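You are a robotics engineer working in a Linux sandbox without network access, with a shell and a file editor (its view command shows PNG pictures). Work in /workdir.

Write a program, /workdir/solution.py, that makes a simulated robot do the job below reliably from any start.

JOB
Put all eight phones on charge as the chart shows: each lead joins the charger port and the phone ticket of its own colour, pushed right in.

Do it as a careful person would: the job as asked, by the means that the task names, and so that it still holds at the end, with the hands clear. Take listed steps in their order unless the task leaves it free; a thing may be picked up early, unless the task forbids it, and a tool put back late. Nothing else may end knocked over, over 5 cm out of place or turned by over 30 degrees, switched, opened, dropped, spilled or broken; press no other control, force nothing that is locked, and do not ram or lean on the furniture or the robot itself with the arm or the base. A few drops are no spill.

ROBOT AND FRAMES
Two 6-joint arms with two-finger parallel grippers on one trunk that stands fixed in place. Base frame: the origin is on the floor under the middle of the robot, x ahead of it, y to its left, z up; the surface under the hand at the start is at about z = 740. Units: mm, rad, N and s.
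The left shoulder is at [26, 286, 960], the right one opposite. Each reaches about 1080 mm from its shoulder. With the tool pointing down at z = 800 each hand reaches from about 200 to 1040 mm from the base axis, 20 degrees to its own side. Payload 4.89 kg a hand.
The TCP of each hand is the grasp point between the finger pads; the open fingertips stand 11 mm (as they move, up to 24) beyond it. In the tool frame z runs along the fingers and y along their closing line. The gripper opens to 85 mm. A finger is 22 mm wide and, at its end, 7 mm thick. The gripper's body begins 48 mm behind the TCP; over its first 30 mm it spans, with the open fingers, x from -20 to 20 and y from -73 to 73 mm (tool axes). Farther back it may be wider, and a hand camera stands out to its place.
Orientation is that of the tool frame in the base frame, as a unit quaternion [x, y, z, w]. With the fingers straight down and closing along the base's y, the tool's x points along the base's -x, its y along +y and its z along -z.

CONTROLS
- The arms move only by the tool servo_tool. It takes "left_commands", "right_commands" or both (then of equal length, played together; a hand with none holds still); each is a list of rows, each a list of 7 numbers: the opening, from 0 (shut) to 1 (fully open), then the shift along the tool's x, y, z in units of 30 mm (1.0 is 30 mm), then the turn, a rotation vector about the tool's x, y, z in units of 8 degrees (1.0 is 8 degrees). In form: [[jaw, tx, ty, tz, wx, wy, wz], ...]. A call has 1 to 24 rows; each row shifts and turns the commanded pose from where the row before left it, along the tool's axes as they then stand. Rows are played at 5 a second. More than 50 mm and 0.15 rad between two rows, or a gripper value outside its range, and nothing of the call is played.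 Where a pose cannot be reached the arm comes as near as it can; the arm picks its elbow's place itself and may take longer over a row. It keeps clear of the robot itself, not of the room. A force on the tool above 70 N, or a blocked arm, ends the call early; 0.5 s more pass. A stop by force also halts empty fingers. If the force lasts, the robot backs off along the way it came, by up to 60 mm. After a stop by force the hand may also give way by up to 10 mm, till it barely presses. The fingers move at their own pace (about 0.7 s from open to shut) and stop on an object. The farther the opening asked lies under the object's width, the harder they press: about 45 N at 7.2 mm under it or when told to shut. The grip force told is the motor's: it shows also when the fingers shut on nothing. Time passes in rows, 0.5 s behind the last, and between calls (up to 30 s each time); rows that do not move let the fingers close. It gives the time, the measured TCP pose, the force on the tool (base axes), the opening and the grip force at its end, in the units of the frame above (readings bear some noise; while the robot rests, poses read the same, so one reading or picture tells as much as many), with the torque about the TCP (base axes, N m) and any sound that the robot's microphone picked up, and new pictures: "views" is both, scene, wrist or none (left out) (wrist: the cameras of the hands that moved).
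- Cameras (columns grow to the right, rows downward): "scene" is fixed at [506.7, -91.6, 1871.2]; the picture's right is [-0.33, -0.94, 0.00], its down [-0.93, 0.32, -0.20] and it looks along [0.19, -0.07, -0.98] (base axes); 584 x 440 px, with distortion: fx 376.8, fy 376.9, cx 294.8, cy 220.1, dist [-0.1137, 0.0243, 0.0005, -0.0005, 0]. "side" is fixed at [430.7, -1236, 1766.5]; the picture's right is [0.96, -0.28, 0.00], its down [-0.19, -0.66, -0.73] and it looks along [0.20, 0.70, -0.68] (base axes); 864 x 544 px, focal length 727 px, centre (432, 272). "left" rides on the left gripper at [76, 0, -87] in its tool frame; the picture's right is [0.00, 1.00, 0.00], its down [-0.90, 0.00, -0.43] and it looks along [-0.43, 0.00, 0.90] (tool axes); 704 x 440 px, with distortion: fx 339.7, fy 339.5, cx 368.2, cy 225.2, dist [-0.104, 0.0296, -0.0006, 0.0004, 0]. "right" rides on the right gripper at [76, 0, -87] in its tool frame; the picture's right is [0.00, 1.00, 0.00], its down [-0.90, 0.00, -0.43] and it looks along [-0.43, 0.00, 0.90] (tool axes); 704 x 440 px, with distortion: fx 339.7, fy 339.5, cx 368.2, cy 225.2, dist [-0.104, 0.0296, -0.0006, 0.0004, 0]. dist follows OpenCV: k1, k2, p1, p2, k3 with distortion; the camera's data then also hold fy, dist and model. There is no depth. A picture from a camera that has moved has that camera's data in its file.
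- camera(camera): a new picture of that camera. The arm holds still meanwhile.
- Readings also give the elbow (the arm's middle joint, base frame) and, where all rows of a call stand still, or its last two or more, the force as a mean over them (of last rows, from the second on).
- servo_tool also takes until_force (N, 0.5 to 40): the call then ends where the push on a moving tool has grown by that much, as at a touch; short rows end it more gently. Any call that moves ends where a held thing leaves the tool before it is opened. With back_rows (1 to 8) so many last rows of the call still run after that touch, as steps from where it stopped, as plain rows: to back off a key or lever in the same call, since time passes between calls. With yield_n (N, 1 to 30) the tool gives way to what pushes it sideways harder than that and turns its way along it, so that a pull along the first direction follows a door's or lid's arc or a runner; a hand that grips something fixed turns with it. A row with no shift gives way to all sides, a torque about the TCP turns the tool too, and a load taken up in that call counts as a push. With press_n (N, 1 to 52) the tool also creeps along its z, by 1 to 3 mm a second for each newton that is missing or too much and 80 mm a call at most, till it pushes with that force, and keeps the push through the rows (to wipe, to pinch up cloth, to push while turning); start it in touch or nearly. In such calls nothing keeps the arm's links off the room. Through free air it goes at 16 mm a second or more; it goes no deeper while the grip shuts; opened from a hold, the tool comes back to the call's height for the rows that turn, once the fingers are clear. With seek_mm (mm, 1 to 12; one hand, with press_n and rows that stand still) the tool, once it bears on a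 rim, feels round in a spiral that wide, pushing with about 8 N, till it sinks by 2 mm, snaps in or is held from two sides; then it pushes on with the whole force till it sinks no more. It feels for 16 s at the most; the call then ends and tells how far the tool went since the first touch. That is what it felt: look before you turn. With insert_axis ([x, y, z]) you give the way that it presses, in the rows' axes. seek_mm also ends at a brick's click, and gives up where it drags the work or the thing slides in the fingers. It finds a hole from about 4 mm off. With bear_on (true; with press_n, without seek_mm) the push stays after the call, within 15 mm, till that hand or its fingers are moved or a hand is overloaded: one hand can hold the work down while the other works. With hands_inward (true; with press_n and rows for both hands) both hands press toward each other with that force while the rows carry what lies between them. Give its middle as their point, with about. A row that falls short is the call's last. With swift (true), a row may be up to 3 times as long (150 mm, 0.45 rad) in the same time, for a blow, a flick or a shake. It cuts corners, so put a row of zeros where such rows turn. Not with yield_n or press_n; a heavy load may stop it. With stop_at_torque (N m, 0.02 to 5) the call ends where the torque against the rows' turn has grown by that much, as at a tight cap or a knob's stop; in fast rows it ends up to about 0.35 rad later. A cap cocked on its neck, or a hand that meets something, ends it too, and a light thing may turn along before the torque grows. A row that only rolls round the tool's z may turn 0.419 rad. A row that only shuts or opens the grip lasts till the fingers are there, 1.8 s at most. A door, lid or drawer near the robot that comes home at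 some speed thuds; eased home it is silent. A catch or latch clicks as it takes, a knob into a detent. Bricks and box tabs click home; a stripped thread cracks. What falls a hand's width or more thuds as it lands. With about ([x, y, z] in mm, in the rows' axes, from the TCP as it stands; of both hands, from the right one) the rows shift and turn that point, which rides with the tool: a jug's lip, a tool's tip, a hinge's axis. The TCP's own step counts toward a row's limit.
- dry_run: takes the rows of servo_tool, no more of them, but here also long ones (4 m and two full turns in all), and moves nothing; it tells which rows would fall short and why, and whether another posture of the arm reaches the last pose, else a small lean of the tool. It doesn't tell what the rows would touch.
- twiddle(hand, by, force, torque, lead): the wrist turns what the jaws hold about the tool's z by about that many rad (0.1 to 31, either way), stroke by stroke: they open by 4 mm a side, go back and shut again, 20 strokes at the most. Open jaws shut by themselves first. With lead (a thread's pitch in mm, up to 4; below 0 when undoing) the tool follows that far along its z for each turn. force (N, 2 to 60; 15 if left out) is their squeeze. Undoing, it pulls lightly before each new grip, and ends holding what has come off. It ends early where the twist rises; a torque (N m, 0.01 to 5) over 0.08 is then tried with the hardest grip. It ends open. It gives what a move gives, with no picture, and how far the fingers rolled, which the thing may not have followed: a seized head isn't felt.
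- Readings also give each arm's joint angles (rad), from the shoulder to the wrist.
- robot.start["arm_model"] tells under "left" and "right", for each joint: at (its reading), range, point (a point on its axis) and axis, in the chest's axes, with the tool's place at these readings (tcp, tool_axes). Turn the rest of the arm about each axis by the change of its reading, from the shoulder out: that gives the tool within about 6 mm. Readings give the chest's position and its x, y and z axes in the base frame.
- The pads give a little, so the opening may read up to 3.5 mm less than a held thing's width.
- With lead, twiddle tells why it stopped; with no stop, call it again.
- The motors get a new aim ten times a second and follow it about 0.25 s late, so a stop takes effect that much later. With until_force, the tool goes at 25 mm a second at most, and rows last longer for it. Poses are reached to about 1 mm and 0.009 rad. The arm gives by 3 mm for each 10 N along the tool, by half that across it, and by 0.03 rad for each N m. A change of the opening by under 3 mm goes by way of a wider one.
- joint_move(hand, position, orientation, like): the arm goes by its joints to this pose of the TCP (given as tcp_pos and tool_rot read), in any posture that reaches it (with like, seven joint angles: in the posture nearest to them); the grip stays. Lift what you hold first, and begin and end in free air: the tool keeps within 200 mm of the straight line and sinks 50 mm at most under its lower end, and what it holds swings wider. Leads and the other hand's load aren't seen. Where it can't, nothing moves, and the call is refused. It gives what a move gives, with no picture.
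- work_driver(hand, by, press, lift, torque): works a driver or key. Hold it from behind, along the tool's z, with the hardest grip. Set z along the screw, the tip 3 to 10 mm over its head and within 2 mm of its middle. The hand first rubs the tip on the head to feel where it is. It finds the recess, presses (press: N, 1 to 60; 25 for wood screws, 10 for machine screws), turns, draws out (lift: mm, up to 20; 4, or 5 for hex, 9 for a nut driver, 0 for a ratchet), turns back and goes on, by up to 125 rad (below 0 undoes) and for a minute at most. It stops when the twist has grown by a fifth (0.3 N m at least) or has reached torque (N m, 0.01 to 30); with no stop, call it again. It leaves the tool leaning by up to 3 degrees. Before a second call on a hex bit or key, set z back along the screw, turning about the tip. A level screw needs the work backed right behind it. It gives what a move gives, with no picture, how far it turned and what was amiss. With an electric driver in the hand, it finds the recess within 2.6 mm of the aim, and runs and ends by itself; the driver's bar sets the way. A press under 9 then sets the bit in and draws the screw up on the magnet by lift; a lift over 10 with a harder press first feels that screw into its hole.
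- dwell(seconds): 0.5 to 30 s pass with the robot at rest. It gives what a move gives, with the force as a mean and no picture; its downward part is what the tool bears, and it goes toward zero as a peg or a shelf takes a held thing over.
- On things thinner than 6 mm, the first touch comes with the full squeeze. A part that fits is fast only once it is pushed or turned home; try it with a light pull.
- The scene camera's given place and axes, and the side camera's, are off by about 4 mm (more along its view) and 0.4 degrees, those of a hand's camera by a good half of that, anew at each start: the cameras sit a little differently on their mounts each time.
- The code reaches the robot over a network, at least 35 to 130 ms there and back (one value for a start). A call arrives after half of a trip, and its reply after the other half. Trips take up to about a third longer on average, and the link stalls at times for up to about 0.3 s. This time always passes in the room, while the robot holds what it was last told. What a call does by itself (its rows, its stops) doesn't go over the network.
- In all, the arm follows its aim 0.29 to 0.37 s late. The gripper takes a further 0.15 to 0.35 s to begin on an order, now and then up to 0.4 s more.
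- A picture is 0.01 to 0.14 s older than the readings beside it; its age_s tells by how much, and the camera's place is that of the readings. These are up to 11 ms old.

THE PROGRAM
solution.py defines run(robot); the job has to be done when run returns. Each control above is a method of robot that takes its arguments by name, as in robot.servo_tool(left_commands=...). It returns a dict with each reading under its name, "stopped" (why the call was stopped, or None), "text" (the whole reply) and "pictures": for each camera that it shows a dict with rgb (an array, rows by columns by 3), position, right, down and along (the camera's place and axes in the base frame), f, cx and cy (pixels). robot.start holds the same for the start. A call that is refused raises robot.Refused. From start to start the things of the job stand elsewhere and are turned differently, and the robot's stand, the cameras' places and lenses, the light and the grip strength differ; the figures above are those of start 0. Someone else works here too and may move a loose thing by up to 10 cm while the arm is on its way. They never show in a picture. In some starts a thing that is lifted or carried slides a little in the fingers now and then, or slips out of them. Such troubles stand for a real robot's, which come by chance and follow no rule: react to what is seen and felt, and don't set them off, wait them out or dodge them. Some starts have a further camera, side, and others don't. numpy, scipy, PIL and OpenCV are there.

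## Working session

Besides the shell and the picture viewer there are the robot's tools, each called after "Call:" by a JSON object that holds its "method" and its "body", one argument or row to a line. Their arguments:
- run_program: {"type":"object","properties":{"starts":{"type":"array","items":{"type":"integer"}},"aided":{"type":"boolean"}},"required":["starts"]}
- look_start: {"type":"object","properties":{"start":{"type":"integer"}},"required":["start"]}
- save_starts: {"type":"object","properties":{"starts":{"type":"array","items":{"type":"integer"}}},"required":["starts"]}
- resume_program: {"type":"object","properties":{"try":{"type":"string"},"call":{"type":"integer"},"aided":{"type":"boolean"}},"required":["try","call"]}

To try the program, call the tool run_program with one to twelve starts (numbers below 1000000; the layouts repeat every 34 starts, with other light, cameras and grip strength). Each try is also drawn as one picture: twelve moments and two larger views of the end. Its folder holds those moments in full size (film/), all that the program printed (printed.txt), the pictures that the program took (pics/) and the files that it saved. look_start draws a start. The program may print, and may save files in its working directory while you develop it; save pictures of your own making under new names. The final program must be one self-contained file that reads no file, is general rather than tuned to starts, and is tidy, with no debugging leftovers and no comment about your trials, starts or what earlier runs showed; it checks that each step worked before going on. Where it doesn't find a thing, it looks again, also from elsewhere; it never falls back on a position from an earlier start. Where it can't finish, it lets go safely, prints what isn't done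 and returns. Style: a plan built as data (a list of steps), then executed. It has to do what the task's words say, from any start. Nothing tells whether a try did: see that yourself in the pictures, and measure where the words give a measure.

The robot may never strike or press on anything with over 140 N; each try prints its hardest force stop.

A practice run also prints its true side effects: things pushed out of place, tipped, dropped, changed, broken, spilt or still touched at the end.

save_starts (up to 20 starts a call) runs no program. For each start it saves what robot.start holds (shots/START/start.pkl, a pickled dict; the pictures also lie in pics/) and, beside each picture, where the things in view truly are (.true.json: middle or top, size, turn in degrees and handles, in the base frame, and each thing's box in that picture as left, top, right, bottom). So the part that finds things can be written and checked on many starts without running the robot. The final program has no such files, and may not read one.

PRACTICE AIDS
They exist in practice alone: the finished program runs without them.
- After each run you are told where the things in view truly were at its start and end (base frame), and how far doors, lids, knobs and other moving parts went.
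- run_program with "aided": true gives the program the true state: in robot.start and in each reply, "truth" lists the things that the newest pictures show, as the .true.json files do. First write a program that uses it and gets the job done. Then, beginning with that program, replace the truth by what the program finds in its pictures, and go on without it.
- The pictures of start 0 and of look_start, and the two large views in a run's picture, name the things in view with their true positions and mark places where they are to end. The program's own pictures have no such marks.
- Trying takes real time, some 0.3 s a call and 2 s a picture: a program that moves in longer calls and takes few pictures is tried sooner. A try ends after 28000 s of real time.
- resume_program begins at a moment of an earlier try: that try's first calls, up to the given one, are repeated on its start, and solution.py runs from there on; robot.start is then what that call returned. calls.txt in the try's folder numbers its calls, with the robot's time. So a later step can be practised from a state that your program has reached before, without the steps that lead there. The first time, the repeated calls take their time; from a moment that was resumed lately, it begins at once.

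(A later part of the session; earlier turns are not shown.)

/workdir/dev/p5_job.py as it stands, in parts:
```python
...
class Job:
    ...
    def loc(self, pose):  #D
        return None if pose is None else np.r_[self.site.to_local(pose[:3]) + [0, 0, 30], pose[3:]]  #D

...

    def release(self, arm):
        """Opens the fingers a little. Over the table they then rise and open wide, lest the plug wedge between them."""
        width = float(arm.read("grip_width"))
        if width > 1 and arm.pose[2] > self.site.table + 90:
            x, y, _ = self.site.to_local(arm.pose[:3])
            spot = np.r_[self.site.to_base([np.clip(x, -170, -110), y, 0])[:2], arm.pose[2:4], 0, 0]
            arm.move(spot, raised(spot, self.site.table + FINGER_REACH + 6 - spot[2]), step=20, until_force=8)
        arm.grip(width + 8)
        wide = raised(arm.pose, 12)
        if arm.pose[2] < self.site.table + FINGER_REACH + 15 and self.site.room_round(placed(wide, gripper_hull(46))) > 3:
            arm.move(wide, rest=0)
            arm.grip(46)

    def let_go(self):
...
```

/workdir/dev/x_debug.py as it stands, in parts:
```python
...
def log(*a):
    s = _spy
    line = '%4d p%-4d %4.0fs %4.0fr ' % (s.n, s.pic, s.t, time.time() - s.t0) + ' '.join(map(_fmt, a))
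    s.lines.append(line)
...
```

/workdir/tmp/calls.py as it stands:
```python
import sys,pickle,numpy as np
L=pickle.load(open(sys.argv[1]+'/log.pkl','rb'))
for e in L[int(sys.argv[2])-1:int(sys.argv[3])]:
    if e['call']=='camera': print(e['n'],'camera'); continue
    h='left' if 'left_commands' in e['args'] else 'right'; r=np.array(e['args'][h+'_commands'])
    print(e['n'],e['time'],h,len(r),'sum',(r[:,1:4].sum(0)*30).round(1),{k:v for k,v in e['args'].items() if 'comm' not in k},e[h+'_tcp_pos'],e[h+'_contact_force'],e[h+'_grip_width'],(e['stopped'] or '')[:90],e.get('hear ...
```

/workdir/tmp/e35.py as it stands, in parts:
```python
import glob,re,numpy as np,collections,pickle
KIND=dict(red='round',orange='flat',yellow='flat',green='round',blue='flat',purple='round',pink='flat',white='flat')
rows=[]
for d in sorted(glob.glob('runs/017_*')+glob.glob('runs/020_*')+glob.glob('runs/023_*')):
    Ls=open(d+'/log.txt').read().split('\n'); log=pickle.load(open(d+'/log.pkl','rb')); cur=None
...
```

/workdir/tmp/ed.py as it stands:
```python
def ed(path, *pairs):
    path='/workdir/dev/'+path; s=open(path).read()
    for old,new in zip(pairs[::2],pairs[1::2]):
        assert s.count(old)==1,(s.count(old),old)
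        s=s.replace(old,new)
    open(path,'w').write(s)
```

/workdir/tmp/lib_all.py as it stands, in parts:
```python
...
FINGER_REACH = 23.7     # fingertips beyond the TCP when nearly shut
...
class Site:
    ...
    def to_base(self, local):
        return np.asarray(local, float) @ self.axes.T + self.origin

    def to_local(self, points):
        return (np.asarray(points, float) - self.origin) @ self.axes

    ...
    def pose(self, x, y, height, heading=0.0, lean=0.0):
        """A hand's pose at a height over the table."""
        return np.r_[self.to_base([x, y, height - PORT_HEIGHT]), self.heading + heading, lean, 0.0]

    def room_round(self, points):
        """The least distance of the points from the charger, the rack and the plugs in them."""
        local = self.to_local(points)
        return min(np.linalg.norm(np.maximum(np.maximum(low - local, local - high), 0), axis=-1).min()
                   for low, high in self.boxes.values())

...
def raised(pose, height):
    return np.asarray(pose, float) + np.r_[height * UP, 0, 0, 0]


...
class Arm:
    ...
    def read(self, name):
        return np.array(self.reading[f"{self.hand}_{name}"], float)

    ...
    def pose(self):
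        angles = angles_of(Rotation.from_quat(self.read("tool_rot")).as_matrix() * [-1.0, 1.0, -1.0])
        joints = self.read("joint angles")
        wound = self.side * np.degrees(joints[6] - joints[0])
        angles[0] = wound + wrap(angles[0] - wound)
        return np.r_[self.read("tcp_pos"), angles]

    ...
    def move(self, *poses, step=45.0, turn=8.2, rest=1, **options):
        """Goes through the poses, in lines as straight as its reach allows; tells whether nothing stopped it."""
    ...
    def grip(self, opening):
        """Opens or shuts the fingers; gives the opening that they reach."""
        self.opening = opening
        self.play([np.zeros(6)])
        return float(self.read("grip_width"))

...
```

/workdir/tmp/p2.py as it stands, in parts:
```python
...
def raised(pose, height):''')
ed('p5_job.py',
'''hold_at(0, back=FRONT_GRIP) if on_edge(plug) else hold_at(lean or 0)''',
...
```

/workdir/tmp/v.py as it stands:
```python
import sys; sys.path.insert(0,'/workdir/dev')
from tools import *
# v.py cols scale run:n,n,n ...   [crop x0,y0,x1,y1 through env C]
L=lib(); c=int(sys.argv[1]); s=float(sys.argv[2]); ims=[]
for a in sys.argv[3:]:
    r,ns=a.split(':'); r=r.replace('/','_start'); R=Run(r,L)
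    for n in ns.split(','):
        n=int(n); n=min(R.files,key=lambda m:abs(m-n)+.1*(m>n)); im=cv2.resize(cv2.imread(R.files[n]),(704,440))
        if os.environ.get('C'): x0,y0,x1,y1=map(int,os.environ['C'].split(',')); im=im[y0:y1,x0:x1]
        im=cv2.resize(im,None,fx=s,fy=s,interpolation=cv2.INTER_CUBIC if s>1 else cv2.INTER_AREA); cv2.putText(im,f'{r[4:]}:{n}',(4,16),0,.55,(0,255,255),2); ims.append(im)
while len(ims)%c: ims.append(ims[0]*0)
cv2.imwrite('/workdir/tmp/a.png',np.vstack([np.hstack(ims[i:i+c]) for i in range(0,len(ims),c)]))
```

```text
press_home white phone: the plug has left its socket
press_home yellow phone: the plug has left its socket
plug_in red phone: the plug didn't click
press_home red phone: the plug has left its socket
plug_in red phone: the plug didn't click
press_home red phone: the plug has left its socket
plug_in red phone: the plug didn't click
press_home red phone: the plug has left its socket
plug_in red phone: the plug didn't click
press_home red phone: the plug has left its socket
plug_in orange phone: the plug didn't click
press_home orange charger: the right hand didn't arrive
press_home orange charger: the right hand didn't arrive
press_home orange phone: the plug has left its socket
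plug_in yellow phone: something is in the fingers' way
land_again yellow: the right hand didn't arrive
plug_in yellow phone: something is in the fingers' way
land_again yellow: the right hand was stopped in row 11 (right hand): the force on the tool passed its limit at 70 N (the readings are from after the stop); t
plug_in yellow phone: there is no room to grip the plug
land_again yellow: the right hand didn't arrive
plug_in yellow phone: something is in the fingers' way
plug_in green phone: other leads crowd the plug
Not plugged in: green at the phone, orange at the phone, pink at the phone, purple at the phone, red at the phone, white at the phone, yellow at the phone
Not surely right in: orange at the charger, pink at the charger
troubles 32 real 5254 cpu 371

start 139: the program ran to its end; ended at 3457 s after 1840 calls; force stops 1, the hardest at 70 N; side effects: cb phone green tipped; picture: runs/024_start139/film.png
truly, at the start (base frame, mm): orange lead middle [758.0, -71.0, 756.0]; orange usb plug middle [723.0, 7.0, 744.0], turned 39.0 degrees; orange phone plug middle [751.0, 29.0, 743.0], turned 39.0 degrees; red lead middle [685.0, 215.0, 742.0]; red usb plug middle [728.0, 306.0, 744.0], turned -36.0 degrees; red phone plug middle [759.0, 287.0, 744.0], turned -36.0 degrees; yellow lead middle [746.0, -323.0, 742.0]; yellow usb plug middle [701.0, -405.0, 744.0], turned 146.0 degrees; yellow phone plug middle [731.0, -425.0, 743.0], turned 146.0 degrees; blue lead middle [550.0, 149.0, 742.0]; blue usb plug middle [520.0, 245.0, 744.0], turned 7.0 degrees; blue phone plug middle [555.0, 249.0, 743.0], turned 7.0 degrees; green lead middle [768.0, -469.0, 743.0]; green usb plug middle [794.0, -529.0, 744.0], turned 171.0 degrees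; green phone plug middle [830.0, -537.0, 744.0], turned 171.0 degrees; pink lead middle [628.0, -177.0, 742.0]
truly, at the end (base frame, mm): orange lead middle [726.0, 24.0, 778.0]; orange usb plug middle [768.0, -68.0, 770.0], turned -90.0 degrees; orange phone plug middle [849.0, 88.0, 810.0], turned -90.0 degrees; red lead middle [689.0, -42.0, 751.0]; red usb plug middle [769.0, -23.0, 770.0], turned -90.0 degrees; red phone plug middle [689.0, 23.0, 747.0], turned -69.0 degrees; yellow lead middle [637.0, -124.0, 748.0]; yellow usb plug middle [768.0, -112.0, 770.0], turned -90.0 degrees; yellow phone plug middle [651.0, -54.0, 747.0], turned -89.0 degrees; blue lead middle [672.0, -181.0, 766.0]; blue usb plug middle [769.0, -203.0, 770.0], turned -90.0 degrees; blue phone plug middle [600.0, -262.0, 745.0], turned -88.0 degrees; green lead middle [729.0, -201.0, 758.0]; green usb plug middle [768.0, -157.0, 770.0], turned -92.0 degrees; green phone plug middle [689.0, -158.0, 747.0], turned -45.0 degrees; pink lead middle [706.0, -212.0, 760.0]
set_aside yellow charger: the right hand was stopped in row 9 (right hand): the held thing left the tool; the commanded pose is now the measured one
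plug_in green phone: the plug didn't click
press_home green phone: the plug has left its socket
plug_in green phone: other leads crowd the plug
plug_in green phone: the right hand didn't arrive
press_home pink charger: the right hand was stopped in row 6 (right hand): the force on the tool passed its limit at 70 N (the readings are from after the stop); th
press_home pink charger: the right hand didn't arrive
press_home pink phone: the plug has left its socket
plug_in green phone: the plug didn't click
press_home green phone: the plug has left its socket
plug_in green phone: something is in the fingers' way
plug_in green phone: the plug didn't click
press_home green phone: the plug has left its socket
plug_in pink phone: the plug wasn't found
plug_in pink phone: the fingers shut on nothing
plug_in pink phone: the plug didn't click
press_home pink phone: the plug has left its socket
plug_in pink phone: the plug wasn't found
plug_in blue phone: the plug wasn't found
plug_in blue phone: other leads crowd the plug
plug_in white phone: something is in the fingers' way
press_home blue phone: the plug has left its socket
press_home green charger: the right hand didn't arrive
press_home green charger: the right hand didn't arrive
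plug_in blue phone: the right hand was stopped in row 2 (right hand): the held thing left the tool; the commanded pose is now the measured one
plug_in blue phone: the plug wasn't found
plug_in blue phone: the plug wasn't found
plug_in blue phone: the plug wasn't found
plug_in blue phone: the plug wasn't found
press_home orange charger: the right hand didn't arrive
press_home orange charger: the right hand didn't arrive
press_home purple phone: the plug has left its socket
press_home red charger: the right hand didn't arrive
press_home red charger: the right hand didn't arrive
press_home red phone: the plug has left its socket
press_home white phone: the plug has left its socket
press_home yellow phone: the plug has left its socket
Not plugged in: blue at the phone, green at the phone, pink at the phone, purple at the phone, red at the phone, white at the phone, yellow at the phone
Not surely right in: orange at the charger, red at the charger
troubles 37 real 6181 cpu 661

start 152: the program ran to its end; ended at 2283 s after 998 calls; force stops 1, the hardest at 83 N; side effects: cb phone purple tipped; picture: runs/024_start152/film.png
truly, at the start (base frame, mm): orange lead middle [792.0, -54.0, 742.0]; orange usb plug middle [770.0, 45.0, 744.0], turned 2.0 degrees; orange phone plug middle [806.0, 46.0, 743.0], turned 2.0 degrees; red lead middle [717.0, 74.0, 742.0]; red usb plug middle [717.0, 177.0, 744.0], turned -28.0 degrees; red phone plug middle [750.0, 162.0, 744.0], turned -28.0 degrees; yellow lead middle [775.0, -286.0, 742.0]; yellow usb plug middle [732.0, -377.0, 744.0], turned 165.0 degrees; yellow phone plug middle [766.0, -386.0, 743.0], turned 165.0 degrees; blue lead middle [654.0, 113.0, 742.0]; blue usb plug middle [582.0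, 184.0, 744.0], turned 35.0 degrees; blue phone plug middle [612.0, 205.0, 743.0], turned 35.0 degrees; green lead middle [682.0, -536.0, 742.0]; green usb plug middle [705.0, -637.0, 744.0], turned -142.0 degrees; green phone plug middle [735.0, -617.0, 744.0], turned -142.0 degrees; pink lead middle [642.0, -266.0, 742.0]
truly, at the end (base frame, mm): orange lead middle [708.0, -9.0, 755.0]; orange usb plug middle [818.0, -68.0, 769.0], turned -91.0 degrees; orange phone plug middle [730.0, 87.0, 755.0], turned -79.0 degrees; red lead middle [715.0, -54.0, 747.0]; red usb plug middle [818.0, -23.0, 769.0], turned -90.0 degrees; red phone plug middle [731.0, 18.0, 747.0], turned -68.0 degrees; yellow lead middle [720.0, -57.0, 754.0]; yellow usb plug middle [818.0, -113.0, 770.0], turned 90.0 degrees; yellow phone plug middle [723.0, -58.0, 754.0], turned 88.0 degrees; blue lead middle [701.0, -153.0, 751.0]; blue usb plug middle [818.0, -202.0, 770.0], turned -90.0 degrees; blue phone plug middle [721.0, -171.0, 750.0], turned -93.0 degrees; green lead middle [702.0, -157.0, 747.0]; green usb plug middle [818.0, -158.0, 770.0], turned -90.0 degrees; green phone plug middle [708.0, -229.0, 751.0], turned -102.0 degrees; pink lead middle [689.0, -272.0, 747.0]
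plug_in white charger: the right hand was stopped in row 8 (right hand): the held thing left the tool; the commanded pose is now the measured one
plug_in blue charger: the white lead lies where its loop will be
plug_in orange charger: the white lead lies where its loop will be
plug_in white charger: the right hand didn't arrive
plug_in white charger: the right hand didn't arrive
plug_in white charger: something is in the fingers' way
plug_in white charger: the right hand didn't arrive
plug_in white charger: the right hand didn't arrive
plug_in white charger: the right hand didn't arrive
plug_in white charger: the right hand didn't arrive
plug_in blue charger: the white lead lies where its loop will be
plug_in orange charger: the white lead lies where its loop will be
plug_in yellow charger: the right hand didn't arrive
plug_in yellow charger: other leads crowd the plug
plug_in yellow charger: the left hand was stopped in row 2 (left hand): the force on the tool passed its limit at 83 N (the readings are from after the stop); the
Not plugged in: white at the charger, white at the phone
troubles 15 real 4585 cpu 527

start 146: the program ran to its end; ended at 3103 s after 1755 calls; force stops 6, the hardest at 70 N; side effects: none; picture: runs/024_start146/film.png
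truly, at the start (base frame, mm): orange lead middle [657.0, -141.0, 742.0]; orange usb plug middle [676.0, -49.0, 744.0], turned -32.0 degrees; orange phone plug middle [723.0, -55.0, 743.0], turned -31.0 degrees; red lead middle [654.0, 214.0, 742.0]; red usb plug middle [663.0, 313.0, 744.0], turned -17.0 degrees; red phone plug middle [699.0, 310.0, 744.0], turned -18.0 degrees; yellow lead middle [652.0, -192.0, 745.0]; yellow usb plug middle [637.0, -284.0, 744.0], turned -169.0 degrees; yellow phone plug middle [680.0, -296.0, 743.0], turned -171.0 degrees; blue lead middle [630.0, 105.0, 743.0]; blue usb plug middle [574.0, 191.0, 744.0], turned 23.0 degrees; blue phone plug middle [608.0, 202.0, 744.0], turned 24.0 degrees; green lead middle [735.0, -510.0, 742.0]; green usb plug middle [679.0, -594.0, 744.0], turned 157.0 degrees; green phone plug middle [712.0, -611.0, 744.0], turned 157.0 degrees; pink lead middle [523.0, -131.0, 743.0]
truly, at the end (base frame, mm): orange lead middle [741.0, -734.0, 744.0]; orange usb plug middle [606.0, -720.0, 746.0], turned 74.0 degrees; orange phone plug middle [802.0, -614.0, 743.0], turned -18.0 degrees; red lead middle [669.0, 2.0, 750.0]; red usb plug middle [769.0, 27.0, 770.0], turned -90.0 degrees; red phone plug middle [687.0, 69.0, 750.0], turned -72.0 degrees; yellow lead middle [747.0, 280.0, 743.0]; yellow usb plug middle [817.0, 394.0, 745.0], turned -20.0 degrees; yellow phone plug middle [618.0, 314.0, 743.0], turned 65.0 degrees; blue lead middle [587.0, -49.0, 745.0]; blue usb plug middle [680.0, -84.0, 745.0], turned -124.0 degrees; blue phone plug middle [651.0, -134.0, 743.0], turned -132.0 degrees; green lead middle [662.0, -97.0, 755.0]; green usb plug middle [768.0, -108.0, 770.0], turned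 -90.0 degrees; green phone plug middle [673.0, -167.0, 754.0], turned -79.0 degrees; pink lead middle [650.0, -224.0, 747.0]
ter the stop); th
press_home pink charger: the right hand was stopped in row 6 (right hand): the force on the tool passed its limit at 70 N (the readings are from after the stop); th
press_home pink phone: the plug has left its socket
press_home red phone: the plug has left its socket
plug_in red phone: the plug didn't click
press_home red phone: the plug has left its socket
plug_in red phone: the plug didn't click
press_home red phone: the plug has left its socket
plug_in red phone: the plug didn't click
press_home red phone: the plug has left its socket
plug_in red phone: the plug didn't click
press_home red phone: the plug has left its socket
plug_in green phone: other leads crowd the plug
plug_in green phone: the plug didn't click
press_home green phone: the plug has left its socket
press_home pink charger: the right hand didn't arrive
press_home pink charger: the right hand didn't arrive
plug_in green phone: something is in the fingers' way
plug_in green phone: the plug didn't click
press_home green phone: the plug didn't click
press_home green phone: the plug has left its socket
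press_home pink charger: the right hand was stopped in row 6 (right hand): the force on the tool passed its limit at 70 N (the readings are from after the stop); th
press_home pink charger: the right hand was stopped in row 6 (right hand): the force on the tool passed its limit at 70 N (the readings are from after the stop); th
plug_in pink phone: something is in the fingers' way
plug_in blue charger: the left hand didn't arrive
press_home white phone: the plug has left its socket
plug_in white phone: something is in the fingers' way
plug_in white phone: the plug didn't click
press_home pink charger: the right hand was stopped in row 6 (right hand): the force on the tool passed its limit at 70 N (the readings are from after the stop); th
press_home pink charger: the right hand was stopped in row 6 (right hand): the force on the tool passed its limit at 70 N (the readings are from after the stop); th
press_home white phone: the plug has left its socket
plug_in white phone: something is in the fingers' way
plug_in white phone: the plug didn't click
Not plugged in: blue at the charger, blue at the phone, green at the phone, orange at the charger, orange at the phone, pink at the phone, purple at the charger, purple at the phone, red at the phone, yellow at the charger, yellow at the phone
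Not surely right in: pink at the charger, white at the phone
troubles 37 real 5523 cpu 517

start 141: the program ran to its end; ended at 3475 s after 1518 calls; force stops 2, the hardest at 70 N; side effects: none; picture: runs/024_start141/film.png
truly, at the start (base frame, mm): orange lead middle [803.0, -110.0, 742.0]; orange usb plug middle [736.0, -34.0, 744.0], turned 31.0 degrees; orange phone plug middle [767.0, -16.0, 743.0], turned 31.0 degrees; red lead middle [795.0, 54.0, 742.0]; red usb plug middle [822.0, 150.0, 744.0], turned -24.0 degrees; red phone plug middle [856.0, 137.0, 744.0], turned -24.0 degrees; yellow lead middle [666.0, -239.0, 742.0]; yellow usb plug middle [625.0, -332.0, 744.0], turned 167.0 degrees; yellow phone plug middle [660.0, -340.0, 743.0], turned 167.0 degrees; blue lead middle [788.0, 172.0, 742.0]; blue usb plug middle [772.0, 269.0, 744.0], turned 7.0 degrees; blue phone plug middle [808.0, 273.0, 743.0], turned 7.0 degrees; green lead middle [972.0, -633.0, 742.0]; green usb plug middle [900.0, -705.0, 744.0], turned 145.0 degrees; green phone plug middle [928.0, -728.0, 744.0], turned 145.0 degrees; pink lead middle [707.0, -364.0, 742.0]
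truly, at the end (base frame, mm): orange lead middle [659.0, -136.0, 745.0]; orange usb plug middle [761.0, -137.0, 761.0], turned -114.0 degrees; orange phone plug middle [739.0, -174.0, 744.0], turned -71.0 degrees; red lead middle [757.0, -82.0, 748.0]; red usb plug middle [869.0, -73.0, 770.0], turned -90.0 degrees; red phone plug middle [794.0, -28.0, 748.0], turned -69.0 degrees; yellow lead middle [741.0, -198.0, 748.0]; yellow usb plug middle [868.0, -163.0, 770.0], turned -90.0 degrees; yellow phone plug middle [745.0, -141.0, 746.0], turned -92.0 degrees; blue lead middle [617.0, -204.0, 698.0]; blue usb plug middle [744.0, -226.0, 749.0], turned -70.0 degrees; blue phone plug middle [594.0, -199.0, 551.0], turned 165.0 degrees; green lead middle [745.0, -230.0, 750.0]; green usb plug middle [868.0, -208.0, 770.0], turned -90.0 degrees; green phone plug middle [779.0, -266.0, 753.0], turned -81.0 degrees; pink lead middle [759.0, -300.0, 749.0]
plug_in white charger: the right hand didn't arrive
plug_in white charger: the right hand didn't arrive
plug_in white charger: the right hand didn't arrive
plug_in blue charger: the white lead lies where its loop will be
plug_in orange charger: the white lead lies where its loop will be
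plug_in white charger: the right hand was stopped in row 6 (right hand): the force on the tool passed its limit at 70 N (the readings are from after the stop); th
plug_in white charger: the right hand didn't arrive
plug_in blue charger: the right hand didn't arrive
plug_in blue charger: other leads crowd the plug
plug_in orange charger: the right hand didn't arrive
plug_in orange charger: the plug wasn't found
plug_in blue charger: the right hand didn't arrive
plug_in blue charger: the right hand didn't arrive
plug_in blue charger: the right hand didn't arrive
plug_in blue charger: the right hand didn't arrive
plug_in orange charger: the right hand didn't arrive
plug_in orange charger: the right hand was stopped in row 6 (right hand): the force on the tool passed its limit at 70 N (the readings are from after the stop); th
plug_in orange charger: something is in the fingers' way
plug_in blue charger: something is in the fingers' way
plug_in purple charger: the blue lead lies where its loop will be
plug_in purple charger: the blue lead lies where its loop will be
plug_in purple charger: the right hand didn't arrive
plug_in purple charger: the right hand didn't arrive
plug_in purple charger: the right hand didn't arrive
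plug_in purple charger: the right hand didn't arrive
plug_in purple charger: the right hand didn't arrive
plug_in orange charger: the left hand didn't arrive
plug_in purple charger: the fingers shut to 17.4 mm
plug_in orange charger: the right hand didn't arrive
Not plugged in: blue at the charger, blue at the phone, orange at the charger, orange at the phone, purple at the charger, purple at the phone
troubles 29 real 6472 cpu 603

start 147: the program ran to its end; ended at 3085 s after 1584 calls; force stops 0; side effects: none; picture: runs/024_start147/film.png
truly, at the start (base frame, mm): orange lead middle [653.0, -113.0, 742.0]; orange usb plug middle [646.0, -12.0, 744.0], turned -6.0 degrees; orange phone plug middle [681.0, -16.0, 743.0], turned -6.0 degrees; red lead middle [755.0, 212.0, 742.0]; red usb plug middle [683.0, 284.0, 744.0], turned 35.0 degrees; red phone plug middle [711.0, 306.0, 744.0], turned 35.0 degrees; yellow lead middle [575.0, -154.0, 742.0]; yellow usb plug middle [548.0, -252.0, 744.0], turned 175.0 degrees; yellow phone plug middle [584.0, -255.0, 743.0], turned 175.0 degrees; blue lead middle [466.0, 118.0, 742.0]; blue usb plug middle [504.0, 211.0, 744.0], turned -32.0 degrees; blue phone plug middle [535.0, 192.0, 743.0], turned -32.0 degrees; green lead middle [716.0, -463.0, 742.0]; green usb plug middle [744.0, -561.0, 744.0], turned -154.0 degrees; green phone plug middle [777.0, -547.0, 744.0], turned -154.0 degrees; pink lead middle [503.0, -216.0, 743.0]
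truly, at the end (base frame, mm): orange lead middle [640.0, 264.0, 744.0]; orange usb plug middle [623.0, 402.0, 745.0], turned -3.0 degrees; orange phone plug middle [764.0, 254.0, 744.0], turned -57.0 degrees; red lead middle [605.0, 9.0, 748.0]; red usb plug middle [719.0, 27.0, 770.0], turned -90.0 degrees; red phone plug middle [643.0, 70.0, 748.0], turned -67.0 degrees; yellow lead middle [648.0, -29.0, 769.0]; yellow usb plug middle [718.0, -63.0, 770.0], turned -90.0 degrees; yellow phone plug middle [758.0, -38.0, 796.0], turned -111.0 degrees; blue lead middle [560.0, -148.0, 752.0]; blue usb plug middle [718.0, -153.0, 769.0], turned -90.0 degrees; blue phone plug middle [551.0, -112.0, 746.0], turned 78.0 degrees; green lead middle [585.0, -155.0, 757.0]; green usb plug middle [718.0, -108.0, 768.0], turned -90.0 degrees; green phone plug middle [606.0, -180.0, 748.0], turned -96.0 degrees; pink lead middle [609.0, -281.0, 751.0]
plug_in green phone: something is in the fingers' way
plug_in pink charger: the blue lead lies where its loop will be
press_home green phone: the plug has left its socket
press_home yellow phone: the plug has left its socket
plug_in yellow phone: the plug stands askew
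land_again yellow: the left hand didn't arrive
plug_in yellow phone: the plug didn't click
press_home yellow phone: the plug has left its socket
plug_in yellow phone: the plug didn't click
press_home yellow phone: the plug has left its socket
plug_in yellow phone: the plug wasn't found
plug_in green phone: the plug didn't click
press_home green phone: the plug has left its socket
plug_in green phone: the plug didn't click
press_home green phone: the plug has left its socket
plug_in green phone: the plug didn't click
press_home green phone: the plug has left its socket
plug_in white phone: something is in the fingers' way
plug_in blue charger: the right hand didn't arrive
press_home white phone: the plug has left its socket
plug_in white phone: other leads crowd the plug
plug_in white phone: the plug didn't click
press_home white phone: the plug has left its socket
plug_in white phone: the fingers shut on nothing
plug_in white phone: there is no room to grip the plug
plug_in white phone: the plug didn't click
press_home white phone: the plug has left its socket
plug_in orange charger: the left hand didn't arrive
plug_in orange charger: the plug wasn't found
plug_in blue charger: the fingers shut to 17.1 mm
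plug_in pink phone: something is in the fingers' way
plug_in purple charger: other leads crowd the plug
press_home blue phone: the plug has left its socket
press_home green charger: something is in the fingers' way
press_home pink charger: the right hand didn't arrive
press_home pink charger: the right hand didn't arrive
press_home pink phone: the plug has left its socket
Not plugged in: blue at the phone, green at the phone, orange at the charger, orange at the phone, pink at the phone, purple at the charger, purple at the phone, white at the phone, yellow at the phone
Not surely right in: pink at the charger, red at the phone, yellow at the charger
troubles 37 real 5432 cpu 618

start 148: the program ran to its end; ended at 1958 s after 971 calls; force stops 2, the hardest at 70 N; side effects: cb phone red tipped; picture: runs/024_start148/film.png
truly, at the start (base frame, mm): orange lead middle [708.0, -125.0, 744.0]; orange usb plug middle [686.0, -17.0, 744.0], turned -2.0 degrees; orange phone plug middle [784.0, -47.0, 744.0], turned -33.0 degrees; red lead middle [811.0, 97.0, 742.0]; red usb plug middle [805.0, 195.0, 744.0], turned 1.0 degrees; red phone plug middle [841.0, 198.0, 744.0], turned 1.0 degrees; yellow lead middle [724.0, -142.0, 742.0]; yellow usb plug middle [731.0, -251.0, 744.0], turned -165.0 degrees; yellow phone plug middle [775.0, -222.0, 743.0], turned -170.0 degrees; blue lead middle [628.0, 215.0, 742.0]; blue usb plug middle [658.0, 312.0, 744.0], turned -28.0 degrees; blue phone plug middle [690.0, 295.0, 743.0], turned -28.0 degrees; green lead middle [702.0, -498.0, 742.0]; green usb plug middle [749.0, -587.0, 744.0], turned -142.0 degrees; green phone plug middle [779.0, -567.0, 744.0], turned -142.0 degrees; pink lead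 middle [579.0, -146.0, 743.0]
truly, at the end (base frame, mm): orange lead middle [704.0, 311.0, 743.0]; orange usb plug middle [827.0, 371.0, 744.0], turned 101.0 degrees; orange phone plug middle [601.0, 392.0, 743.0], turned -152.0 degrees; red lead middle [738.0, -95.0, 786.0]; red usb plug middle [818.0, 27.0, 770.0], turned -92.0 degrees; red phone plug middle [669.0, -143.0, 751.0], turned -174.0 degrees; yellow lead middle [684.0, -67.0, 747.0]; yellow usb plug middle [818.0, -62.0, 770.0], turned -90.0 degrees; yellow phone plug middle [706.0, -8.0, 746.0], turned -100.0 degrees; blue lead middle [783.0, -154.0, 790.0]; blue usb plug middle [818.0, -152.0, 770.0], turned -90.0 degrees; blue phone plug middle [899.0, -99.0, 810.0], turned -90.0 degrees; green lead middle [696.0, -135.0, 756.0]; green usb plug middle [818.0, -107.0, 770.0], turned -90.0 degrees; green phone plug middle [727.0, -174.0, 754.0], turned -90.0 degrees; pink lead middle [698.0, -216.0, 747.0]
plug_in pink charger: the blue lead lies where its loop will be
plug_in blue charger: the left hand didn't arrive
plug_in blue phone: the fingers shut on nothing
plug_in orange charger: the left hand was stopped in row 7 (left hand): the force on the tool passed its limit at 70 N (the readings are from after the stop); the
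plug_in purple charger: the right hand didn't arrive
plug_in purple charger: the right hand didn't arrive
plug_in orange charger: the left hand didn't arrive
plug_in purple charger: other leads crowd the plug
plug_in orange charger: the left hand didn't arrive
plug_in purple charger: the right hand didn't arrive
plug_in purple charger: the right hand didn't arrive
plug_in orange charger: something is in the fingers' way
plug_in purple charger: something is in the fingers' way
plug_in orange charger: the right hand didn't arrive
plug_in orange charger: the fingers shut to 17.3 mm
free_lead orange: something is in the fingers' way
plug_in orange charger: the left hand was stopped in row 6 (left hand): the force on the tool passed its limit at 70 N (the readings are from after the stop); the
plug_in purple charger: something is in the fingers' way
plug_in purple charger: the right hand didn't arrive
Not plugged in: orange at the charger, orange at the phone, purple at the charger, purple at the phone
troubles 19 real 4060 cpu 307

start 150: the program ran to its end; ended at 3104 s after 1667 calls; force stops 1, the hardest at 70 N; side effects: cb phone pink tipped; picture: runs/024_start150/film.png
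truly, at the start (base frame, mm): orange lead middle [720.0, -209.0, 744.0]; orange usb plug middle [750.0, -112.0, 745.0], turned -28.0 degrees; orange phone plug middle [783.0, -131.0, 744.0], turned -28.0 degrees; red lead middle [863.0, 12.0, 742.0]; red usb plug middle [849.0, 108.0, 744.0], turned 9.0 degrees; red phone plug middle [885.0, 116.0, 744.0], turned 9.0 degrees; yellow lead middle [832.0, -312.0, 742.0]; yellow usb plug middle [795.0, -406.0, 744.0], turned 169.0 degrees; yellow phone plug middle [830.0, -412.0, 743.0], turned 169.0 degrees; blue lead middle [618.0, 152.0, 742.0]; blue usb plug middle [664.0, 242.0, 744.0], turned -37.0 degrees; blue phone plug middle [693.0, 220.0, 743.0], turned -37.0 degrees; green lead middle [819.0, -565.0, 742.0]; green usb plug middle [789.0, -662.0, 744.0], turned 173.0 degrees; green phone plug middle [825.0, -669.0, 744.0], turned 173.0 degrees; pink lead middle [643.0, -253.0, 742.0]
truly, at the end (base frame, mm): orange lead middle [790.0, -702.0, 744.0]; orange usb plug middle [920.0, -631.0, 746.0], turned -62.0 degrees; orange phone plug middle [761.0, -845.0, 743.0], turned 178.0 degrees; red lead middle [782.0, -12.0, 748.0]; red usb plug middle [868.0, -73.0, 769.0], turned -90.0 degrees; red phone plug middle [794.0, -38.0, 755.0], turned -71.0 degrees; yellow lead middle [752.0, -115.0, 747.0]; yellow usb plug middle [868.0, -163.0, 770.0], turned -90.0 degrees; yellow phone plug middle [818.0, -65.0, 745.0], turned -104.0 degrees; blue lead middle [703.0, -319.0, 742.0]; blue usb plug middle [782.0, -338.0, 744.0], turned -139.0 degrees; blue phone plug middle [805.0, -359.0, 743.0], turned -101.0 degrees; green lead middle [868.0, -170.0, 810.0]; green usb plug middle [868.0, -208.0, 769.0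], turned -90.0 degrees; green phone plug middle [928.0, -207.0, 825.0], turned -111.0 degrees; pink lead middle [862.0, -396.0, 792.0]
plug_in white charger: the right hand didn't arrive
plug_in white charger: the right hand didn't arrive
plug_in white phone: the right hand was stopped in row 2 (right hand): the held thing left the tool; the commanded pose is now the measured one
plug_in blue charger: the right hand didn't arrive
press_home green phone: the plug has left its socket
press_home pink charger: the right hand didn't arrive
press_home pink charger: the right hand was stopped in row 6 (right hand): the force on the tool passed its limit at 70 N (the readings are from after the stop); th
press_home pink phone: the plug has left its socket
press_home red phone: the plug has left its socket
press_home white phone: the plug has left its socket
press_home yellow phone: the plug has left its socket
plug_in red phone: the plug didn't click
press_home red phone: the plug didn't click
press_home red phone: the plug has left its socket
plug_in red phone: the plug didn't click
press_home red phone: the plug has left its socket
plug_in red phone: the plug didn't click
press_home red phone: the plug didn't click
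press_home red phone: the plug has left its socket
survey_leads: the right hand didn't arrive
plug_in yellow phone: the plug didn't click
press_home yellow phone: the plug has left its socket
plug_in yellow phone: the plug didn't click
press_home yellow phone: the plug has left its socket
plug_in yellow phone: something is in the fingers' way
land_again yellow: the right hand didn't arrive
plug_in yellow phone: something is in the fingers' way
plug_in green phone: other leads crowd the plug
plug_in green phone: other leads crowd the plug
plug_in green phone: the plug didn't click
press_home green phone: the plug has left its socket
plug_in green phone: something is in the fingers' way
plug_in green phone: the plug didn't click
press_home green phone: the plug has left its socket
plug_in pink phone: something is in the fingers' way
plug_in pink phone: something is in the fingers' way
plug_in pink phone: the plug didn't click
press_home pink phone: the plug has left its socket
Not plugged in: blue at the charger, blue at the phone, green at the phone, orange at the charger, orange at the phone, pink at the phone, purple at the charger, purple at the phone, red at the phone, white at the phone, yellow at the phone
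troubles 38 real 5578 cpu 448

start 137: the program ran to its end; ended at 3411 s after 1693 calls; force stops 12, the hardest at 86 N; side effects: none; picture: runs/024_start137/film.png
truly, at the start (base frame, mm): orange lead middle [814.0, -11.0, 743.0]; orange usb plug middle [814.0, 62.0, 744.0], turned 33.0 degrees; orange phone plug middle [845.0, 82.0, 743.0], turned 33.0 degrees; red lead middle [757.0, 145.0, 742.0]; red usb plug middle [715.0, 237.0, 744.0], turned 14.0 degrees; red phone plug middle [750.0, 249.0, 744.0], turned 14.0 degrees; yellow lead middle [781.0, -318.0, 742.0]; yellow usb plug middle [728.0, -403.0, 744.0], turned 157.0 degrees; yellow phone plug middle [761.0, -417.0, 743.0], turned 157.0 degrees; blue lead middle [669.0, 128.0, 742.0]; blue usb plug middle [599.0, 201.0, 744.0], turned 34.0 degrees; blue phone plug middle [629.0, 221.0, 743.0], turned 34.0 degrees; green lead middle [865.0, -489.0, 742.0]; green usb plug middle [843.0, -589.0, 744.0], turned 178.0 degrees; green phone plug middle [879.0, -592.0, 744.0], turned 178.0 degrees; pink lead middle [670.0, -276.0, 742.0]
truly, at the end (base frame, mm): orange lead middle [730.0, 271.0, 743.0]; orange usb plug middle [747.0, 388.0, 744.0], turned 26.0 degrees; orange phone plug middle [826.0, 194.0, 743.0], turned -74.0 degrees; red lead middle [627.0, 43.0, 743.0]; red usb plug middle [721.0, -7.0, 745.0], turned -127.0 degrees; red phone plug middle [664.0, -56.0, 744.0], turned -142.0 degrees; yellow lead middle [704.0, -93.0, 753.0]; yellow usb plug middle [818.0, -112.0, 770.0], turned -90.0 degrees; yellow phone plug middle [740.0, 18.0, 746.0], turned -60.0 degrees; blue lead middle [709.0, -160.0, 758.0]; blue usb plug middle [818.0, -202.0, 770.0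], turned -90.0 degrees; blue phone plug middle [713.0, -137.0, 750.0], turned -85.0 degrees; green lead middle [695.0, -183.0, 751.0]; green usb plug middle [818.0, -157.0, 770.0], turned -90.0 degrees; green phone plug middle [706.0, -236.0, 747.0], turned -101.0 degrees; pink lead middle [706.0, -257.0, 755.0]
ngs are from after the stop); th
plug_in white charger: the right hand was stopped in row 2 (right hand): the force on the tool passed its limit at 73 N (the readings are from after the stop); th
plug_in blue charger: the right hand was stopped in row 9 (right hand): the held thing left the tool; the commanded pose is now the measured one
plug_in blue charger: the white lead lies where its loop will be
plug_in purple charger: the white lead lies where its loop will be
plug_in purple charger: the white lead lies where its loop will be
plug_in red charger: something is in the fingers' way
press_home blue phone: the plug has left its socket
press_home green charger: the right hand was stopped in row 6 (right hand): the force on the tool passed its limit at 70 N (the readings are from after the stop); th
press_home green charger: the right hand was stopped in row 6 (right hand): the force on the tool passed its limit at 70 N (the readings are from after the stop); th
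press_home green phone: the plug has left its socket
press_home pink phone: the plug has left its socket
press_home purple phone: the plug has left its socket
press_home yellow charger: the right hand didn't arrive
press_home yellow charger: the right hand didn't arrive
press_home yellow phone: the plug has left its socket
plug_in yellow phone: the plug didn't click
press_home green charger: the right hand didn't arrive
press_home green charger: the right hand was stopped in row 6 (right hand): the force on the tool passed its limit at 70 N (the readings are from after the stop); th
press_home yellow charger: the right hand was stopped in row 6 (right hand): the force on the tool passed its limit at 70 N (the readings are from after the stop); th
press_home yellow charger: the right hand was stopped in row 6 (right hand): the force on the tool passed its limit at 70 N (the readings are from after the stop); th
press_home yellow phone: the plug has left its socket
plug_in yellow phone: something is in the fingers' way
plug_in green phone: something is in the fingers' way
land_again green: the right hand didn't arrive
plug_in green phone: something is in the fingers' way
Not plugged in: blue at the phone, green at the phone, orange at the charger, orange at the phone, pink at the phone, purple at the phone, red at the charger, red at the phone, white at the charger, white at the phone, yellow at the phone
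Not surely right in: green at the charger, yellow at the charger
troubles 37 real 5826 cpu 558

start 159: the program ran to its end; ended at 2428 s after 1111 calls; force stops 2, the hardest at 70 N; side effects: cb red lead a on the floor; cb red lead b on the floor; picture: runs/024_start159/film.png
truly, at the start (base frame, mm): orange lead middle [771.0, -158.0, 743.0]; orange usb plug middle [761.0, -56.0, 744.0], turned -5.0 degrees; orange phone plug middle [798.0, -62.0, 743.0], turned -5.0 degrees; red lead middle [822.0, 128.0, 742.0]; red usb plug middle [862.0, 221.0, 744.0], turned -34.0 degrees; red phone plug middle [893.0, 204.0, 744.0], turned -34.0 degrees; yellow lead middle [725.0, -246.0, 742.0]; yellow usb plug middle [764.0, -339.0, 744.0], turned -147.0 degrees; yellow phone plug middle [794.0, -320.0, 743.0], turned -147.0 degrees; blue lead middle [704.0, 95.0, 742.0]; blue usb plug middle [674.0, 192.0, 744.0], turned 7.0 degrees; blue phone plug middle [710.0, 196.0, 743.0], turned 7.0 degrees; green lead middle [826.0, -540.0, 742.0]; green usb plug middle [771.0, -625.0, 744.0], turned 158.0 degrees; green phone plug middle [803.0, -641.0, 744.0], turned 158.0 degrees; pink lead middle [620.0, -290.0, 742.0]
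truly, at the end (base frame, mm): orange lead middle [702.0, -605.0, 742.0]; orange usb plug middle [834.0, -620.0, 744.0], turned -94.0 degrees; orange phone plug middle [647.0, -723.0, 743.0], turned 165.0 degrees; red lead middle [470.0, -484.0, 3.0]; red usb plug middle [465.0, -574.0, 5.0], turned 165.0 degrees; red phone plug middle [443.0, -587.0, 4.0], turned 180.0 degrees; yellow lead middle [736.0, -177.0, 748.0]; yellow usb plug middle [869.0, -163.0, 770.0], turned -90.0 degrees; yellow phone plug middle [748.0, -107.0, 745.0], turned -84.0 degrees; blue lead middle [838.0, -188.0, 784.0]; blue usb plug middle [869.0, -252.0, 770.0], turned -90.0 degrees; blue phone plug middle [949.0, -199.0, 810.0], turned -90.0 degrees; green lead middle [750.0, -219.0, 755.0]; green usb plug middle [869.0, -207.0, 770.0], turned -90.0 degrees; green phone plug middle [765.0, -293.0, 747.0], turned -126.0 degrees; pink lead middle [743.0, -312.0, 750.0]
plug_in pink charger: the blue lead lies where its loop will be
plug_in white charger: the right hand was stopped in row 7 (right hand): the held thing left the tool; the commanded pose is now the measured one
plug_in blue charger: the right hand didn't arrive
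plug_in red charger: the left hand didn't arrive
plug_in pink charger: the plug slid in the fingers
plug_in red charger: the right hand didn't arrive
plug_in red charger: other leads crowd the plug
plug_in orange charger: the right hand didn't arrive
plug_in orange charger: the right hand was stopped in row 6 (right hand): the force on the tool passed its limit at 70 N (the readings are from after the stop); th
plug_in red charger: the left hand didn't arrive
plug_in red charger: the right hand didn't arrive
plug_in red charger: the plug wasn't found
plug_in orange charger: the right hand didn't arrive
plug_in orange charger: the right hand didn't arrive
plug_in orange charger: the right hand didn't arrive
plug_in orange charger: the right hand didn't arrive
plug_in orange charger: the right hand didn't arrive
plug_in orange charger: the right hand was stopped in row 6 (right hand): the force on the tool passed its limit at 70 N (the readings are from after the stop); th
plug_in red charger: the plug wasn't found
free_lead red: the cable can't be pinched
Not plugged in: orange at the charger, orange at the phone, red at the charger, red at the phone
troubles 20 real 4664 cpu 447
```

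```bash
cd /workdir && A=1 X=1 R=60,190 W=150 python tmp/tr.py 024/165 | grep -v -E "inspect|order|survey" | head -70
```

```text
##### runs/024_start165
p61 == set_aside pink charger
p66 sight right [-200 -134 4 -65 -1 -1] 0.87 -> [-200 -134 4 -65 0 0] 0.91
p66 grip right [-208 -118 24 -65 0 0] 26.00 0.00
p66 down [0 -2 1 0 0 0] [0 0 0] False
p66 width 15.90 
p66 taken 15.90 [0 0 0] [-208 -120 25 -65 0 0]
p66 place [25 -590 0] 23.26
p91 == plug_in red charger
p95 sight left [-121 371 4 103 0 0] 0.94 -> [-121 371 4 103 0 0] 0.89
p95 grip left [-119 354 24 103 0 0] 23.50 22.68
p95 down [1 0 0 0 0 0] [0 0 0] False
p95 width 15.60 
p95 taken 15.60 [0 0 2] [-117 354 24 103 0 0]
p101 landing [-220 54] 22.19 side -1.00 aside 0.00
p104 hold [1 0 0] [0 -1 0] 0.64
p104 ready (0, 0) [0 0 0 0]
p104 ready (0, 0) [0 0 0 0]
p108 enter [3 0 0 0] [0 0 1] True
      push 0.55S
p108 == plug_in red phone
p118 sight left [-206 34 4 -100 0 1] 0.96 -> [-205 34 4 -100 0 0] 0.98
p118 grip left [-202 54 25 -100 6 0] 19.00 0.00
p118 down [0 0 1 0 0 0] [0 -1 0] False
p118 width 8.90 
p118 taken 8.90 [0 0 0] [-202 53 26 -100 6 0]
p124 hold [0 0 0] [0 -2 0] 0.69
p124 ready (0, 0) [0 0 0 0]
p124 ready (0, 0) [0 0 0 0]
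p124 ready (0, 0) [0 0 0 0]
p124 ready (0, 0) [0 0 0 0]
p130 enter [6 0 0 0] [-1 0 0] False
      push -0.19S
p130 == plug_in orange charger
p141 sight left [-127 71 4 64 0 1] 0.94 -> [-127 71 4 63 0 0] 0.97
p141 grip left [-134 56 24 63 0 0] 26.00 0.27
p141 down [0 0 0 0 0 0] [0 0 0] False
p141 width 16.00 
p141 taken 16.00 [0 0 0] [-134 56 24 63 0 0]
p147 FAILED the white lead lies where its loop will be
p147 place [5 370 -30] 7.41
p147 TROUBLE the white lead lies where its loop will be
p168 == set_aside yellow charger
p172 sight right [-14 -271 4 -71 0 0] 0.94 -> [-14 -272 4 -72 0 0] 0.94
p172 grip right [-19 -253 24 -72 0 0] 23.50 2.67
p172 down [0 -1 1 0 0 0] [1 0 0] False
p172 width 16.00 
p172 taken 16.00 [0 -1 0] [-19 -255 25 -72 0 0]
p172 place [-235 -550 -90] 75.69
```

```bash
cd /workdir && python tmp/calls.py runs/024_start165 104 140 | cut -c1-220; python tmp/v.py 4 0.62 024/165:108,130,136,141
```

```text
104 camera
105 212.4 left 6 sum [-40.2  26.5 175.8] {} [788.6, 27.5, 791.5] [0.2, -0.5, -0.1] 15.6   []
106 213.4 left 2 sum [-3.5 -0.4  1.2] {} [792.0, 26.7, 790.1] [0.7, -0.2, 0.4] 15.6   []
107 214.4 left 2 sum [-3.1  0.4 -0.2] {} [795.0, 26.8, 790.0] [0.1, -0.7, -0.4] 15.6   []
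108 camera
109 217.2 left 10 sum [-11.1   0.3  -0.3] {'until_force': 10} [802.6, 26.7, 790.3] [-0.3, -0.9, 1.1] 15.6 stopped in row 10 (left hand): the force on the tool changed by as much as was asked; the   []
110 219.6 left 9 sum [-11.6  -0.   -0.1] {'until_force': 20} [808.0, 26.6, 790.3] [-0.3, 0.2, -0.1] 15.6 stopped in row 9 (left hand): the force on the tool changed by as much as was asked; the c snap []
111 221.2 left 1 sum [0. 0. 0.] {} [808.0, 26.6, 790.3] [-1.1, 0.1, -0.2] 23.9   []
112 222.7 left 4 sum [  1.9   1.2 -84.6] {} [808.0, 27.4, 874.7] [0.2, 0.5, -0.5] 23.9   []
113 224.7 left 7 sum [ 189.1 -102.3  -93.7] {} [621.2, -75.3, 973.5] [-0.4, -0.4, -0.1] 23.9   []
114 camera
115 229.2 left 14 sum [-34.4  14.7  98.6] {} [660.6, -92.0, 871.1] [0.1, 1.0, -0.1] 19.1   []
116 camera
117 230.5 left 3 sum [-11.8 -70.2  -3.7] {} [589.9, -91.9, 874.9] [0.2, 0.4, -0.2] 19.1   []
118 camera
119 233.5 left 5 sum [31.2 29.7 95. ] {} [622.6, -75.8, 779.4] [-0.2, 0.0, -0.2] 19.1   []
120 235.3 left 6 sum [ 0.9  0.5 14. ] {'until_force': 5} [622.3, -77.1, 766.5] [-0.6, -1.2, -0.1] 19.1   []
121 236.5 left 1 sum [0. 0. 0.] {} [622.4, -77.1, 766.5] [0.2, 0.7, -0.1] 8.9   []
122 237.9 left 4 sum [ -11.5    0.  -104.9] {} [623.1, -78.0, 870.5] [0.4, -0.6, -0.1] 8.9   []
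123 241.8 left 16 sum [-93.7 215.9 -11.3] {} [840.1, 63.8, 891.8] [0.5, -0.4, 0.9] 8.8   []
124 camera
125 243.0 left 2 sum [-14.9   0.1  46.5] {} [861.6, 63.6, 848.8] [-0.2, 0.1, -0.1] 8.8   []
126 244.2 left 3 sum [-2.1  0.2 13.8] {} [864.5, 63.5, 835.4] [-0.5, -0.1, 0.4] 8.8   []
127 245.2 left 2 sum [-3.6  0.3  0.5] {} [868.1, 63.2, 835.3] [-0.4, 0.0, -0.4] 8.7   []
128 246.2 left 2 sum [-1.   0.7  0.1] {} [869.2, 64.4, 835.4] [0.6, -0.3, 0.8] 8.7   []
129 247.3 left 2 sum [-0.4 -0.5  0.2] {} [869.4, 64.5, 835.3] [0.9, 0.5, -0.4] 8.7   []
130 camera
131 249.8 left 9 sum [-9.7 -0.6  1. ] {'until_force': 10} [878.6, 63.1, 836.1] [-1.3, 0.6, -0.4] 8.7   []
132 252.4 left 10 sum [-13.4  -0.1   1.5] {'until_force': 20} [886.6, 63.0, 835.9] [-21.2, 3.4, 1.4] 8.7  snap []
133 262.7 left 14 sum [171.    0.7  57. ] {'until_force': 8} [722.9, 62.4, 768.6] [-1.3, 1.6, 3.6] 8.7   []
134 264.5 left 1 sum [0. 0. 0.] {} [722.6, 62.5, 768.8] [-0.2, 0.2, -0.1] 16.9   []
135 265.6 left 1 sum [ -0.3  -0.  -12. ] {} [722.5, 63.4, 778.2] [0.1, -0.6, -0.2] 16.9   []
136 267.0 left 1 sum [0. 0. 0.] {} [722.5, 63.4, 777.8] [-0.2, 0.7, 0.7] 45.9   []
137 268.6 left 5 sum [ -1.4  -0.4 -97.1] {} [722.8, 65.3, 875.8] [0.7, -0.5, 0.9] 45.9   []
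138 271.0 left 9 sum [107.4 -68.2   0.4] {} [657.3, -53.2, 875.4] [-0.9, 0.1, 0.2] 26.0   []
139 camera
140 272.3 left 3 sum [-13.2 -69.1   0.2] {} [724.9, -72.0, 875.7] [-0.2, 0.7, -0.5] 26.0   []
```

View /workdir/tmp/a.png

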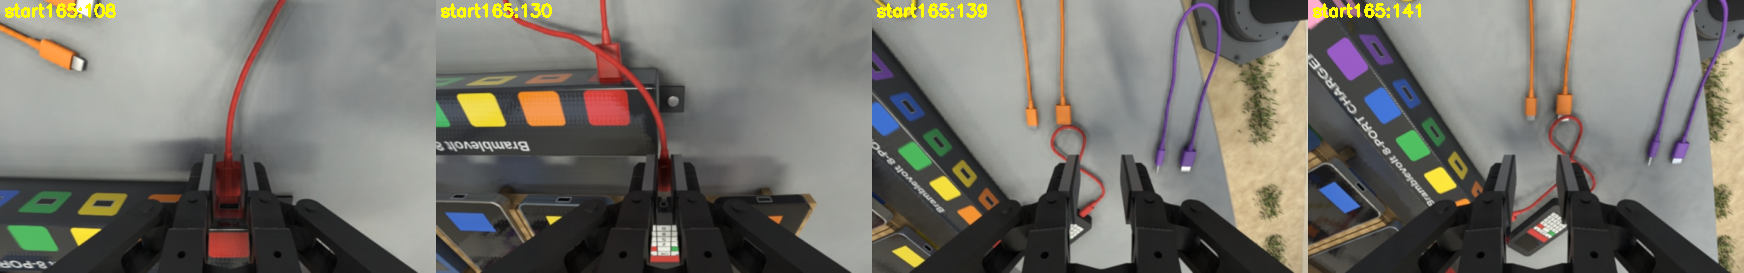

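```bash
cd /workdir && cat > tmp/p3.py <<'EOF'
from ed import ed
ed('p5_job.py','''    def release(self, arm):
        """Opens the fingers a little. Over the table they then rise and open wide, lest the plug wedge between them."""
        width = float(arm.read("grip_width"))
        if width > 1 and arm.pose[2] > self.site.table + 90:
            x, y, _ = self.site.to_local(arm.pose[:3])
            spot = np.r_[self.site.to_base([np.clip(x, -170, -110), y, 0])[:2], arm.pose[2:4], 0, 0]
            arm.move(spot, raised(spot, self.site.table + FINGER_REACH + 6 - spot[2]), step=20, until_force=8)
        arm.grip(width + 8)
''','''    def release(self, arm):
        """Opens the fingers a little. Over the table they then rise and open wide, lest the plug wedge between them.

        What is held in the air, away from all sockets, is brought down to the table first.
        """
        width = float(arm.read("grip_width"))
        if width > 1 and min(arm.pose[2] - self.site.table, self.site.room_round(arm.pose[:3])) > 65:
            x, y, _ = self.site.to_local(arm.pose[:3])
            spot = np.r_[self.site.to_base([np.clip(x, -170, -110), y, 0])[:2], arm.pose[2:4], 0, 0]
            log('LOWERING', self.loc(arm.pose))  #D
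            arm.move(spot, raised(spot, self.site.table + FINGER_REACH + 6 - spot[2]), step=20, until_force=8)
        arm.grip(width + 8)
''')
EOF
cd tmp && python p3.py && cd .. && sed -i "s|glob.glob('runs/017_\*')+glob.glob('runs/020_\*')+glob.glob('runs/023_\*')|sum((glob.glob(f'runs/{r}_*') for r in sys.argv[1:]),[])|; s|^import glob|import sys,glob|" tmp/e35.py && python tmp/e35.py 024 | cut -c1-150 | awk '/^(usb|flat|round)/{k=$1} k=="usb"||!/^     /' | head -60
```

```text
usb 96 first try 85 snap in enter 0 2nd push 0
  entered stopped False 49 [3.  3.1 4.2 5.1 5.4]
  entered stopped True 47 [2.8 2.8 4.1 4.9 5.5]
  seen x [-2.2   -1.045  0.95   2.845  4.   ] corr with gap 0.08 gap [-2.7 -2.  -0.4  1.2  2.5]
     024/137 pur [ 0.3 -1.3] 3 0.57 2.7! 2.8! | 1.2S
     024/141 pin [-0.9  0.2] -3 0.79 0.3! 4.2! | 0.1S
     024/146 gre [ 3.  -3.3] 2 0.93 2.3! 2.9! | 1.5S
     024/146 whi [1.4 1.5] -1 0.47 2.1! 2.0! 4.4(7) | -1.8S
     024/149 blu [ 1.3 -2.2] -3 0.87 1.9! 1.8! 4.5(6) | -1.4S
     024/150 gre [4.  0.1] 0 0.72 1.2! 1.3! 0.6! -1.8! 2.9! | 2.5S
     024/150 whi [ 0.5 -0. ] -2 0.46 -0.6! 4.1! | 0.6S
     024/150 gre [ 2.3 -2.5] 0 0.8 2.6! 2.8! | 0.8S
     024/150 gre [ 0.5 -3.5] -2 0.67 0.1! 3.9! | -0.0S
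     024/150 pin [ 1.3 -0.8] -4 0.73 2.1! 1.6! 2.3! -2.6! 2.8! | 2.5S
     024/152 pur [-2.2 -1.1] 3 0.58 2.4(8) 2.3! 3.5! | 1.1S
flat 56 first try 39 snap in enter 4 2nd push 0
  entered stopped False 25 [3.1 3.4 4.2 5.  5.9]
  entered stopped True 15 [3.3 3.3 4.5 5.4 5.7]
  seen x [-1.7  -1.22  0.2   1.25  2.4 ] corr with gap -0.2 gap [-3.4 -2.6 -1.4 -0.   0.6]
round 54 first try 27 snap in enter 0 2nd push 0
  entered stopped False 27 [5.3 5.4 6.7 7.4 7.8]
  seen x [-0.1   -0.075  0.8    1.275  1.3  ] corr with gap 0.46 gap [-1.5 -1.4 -0.5  0.2  0.4]
```

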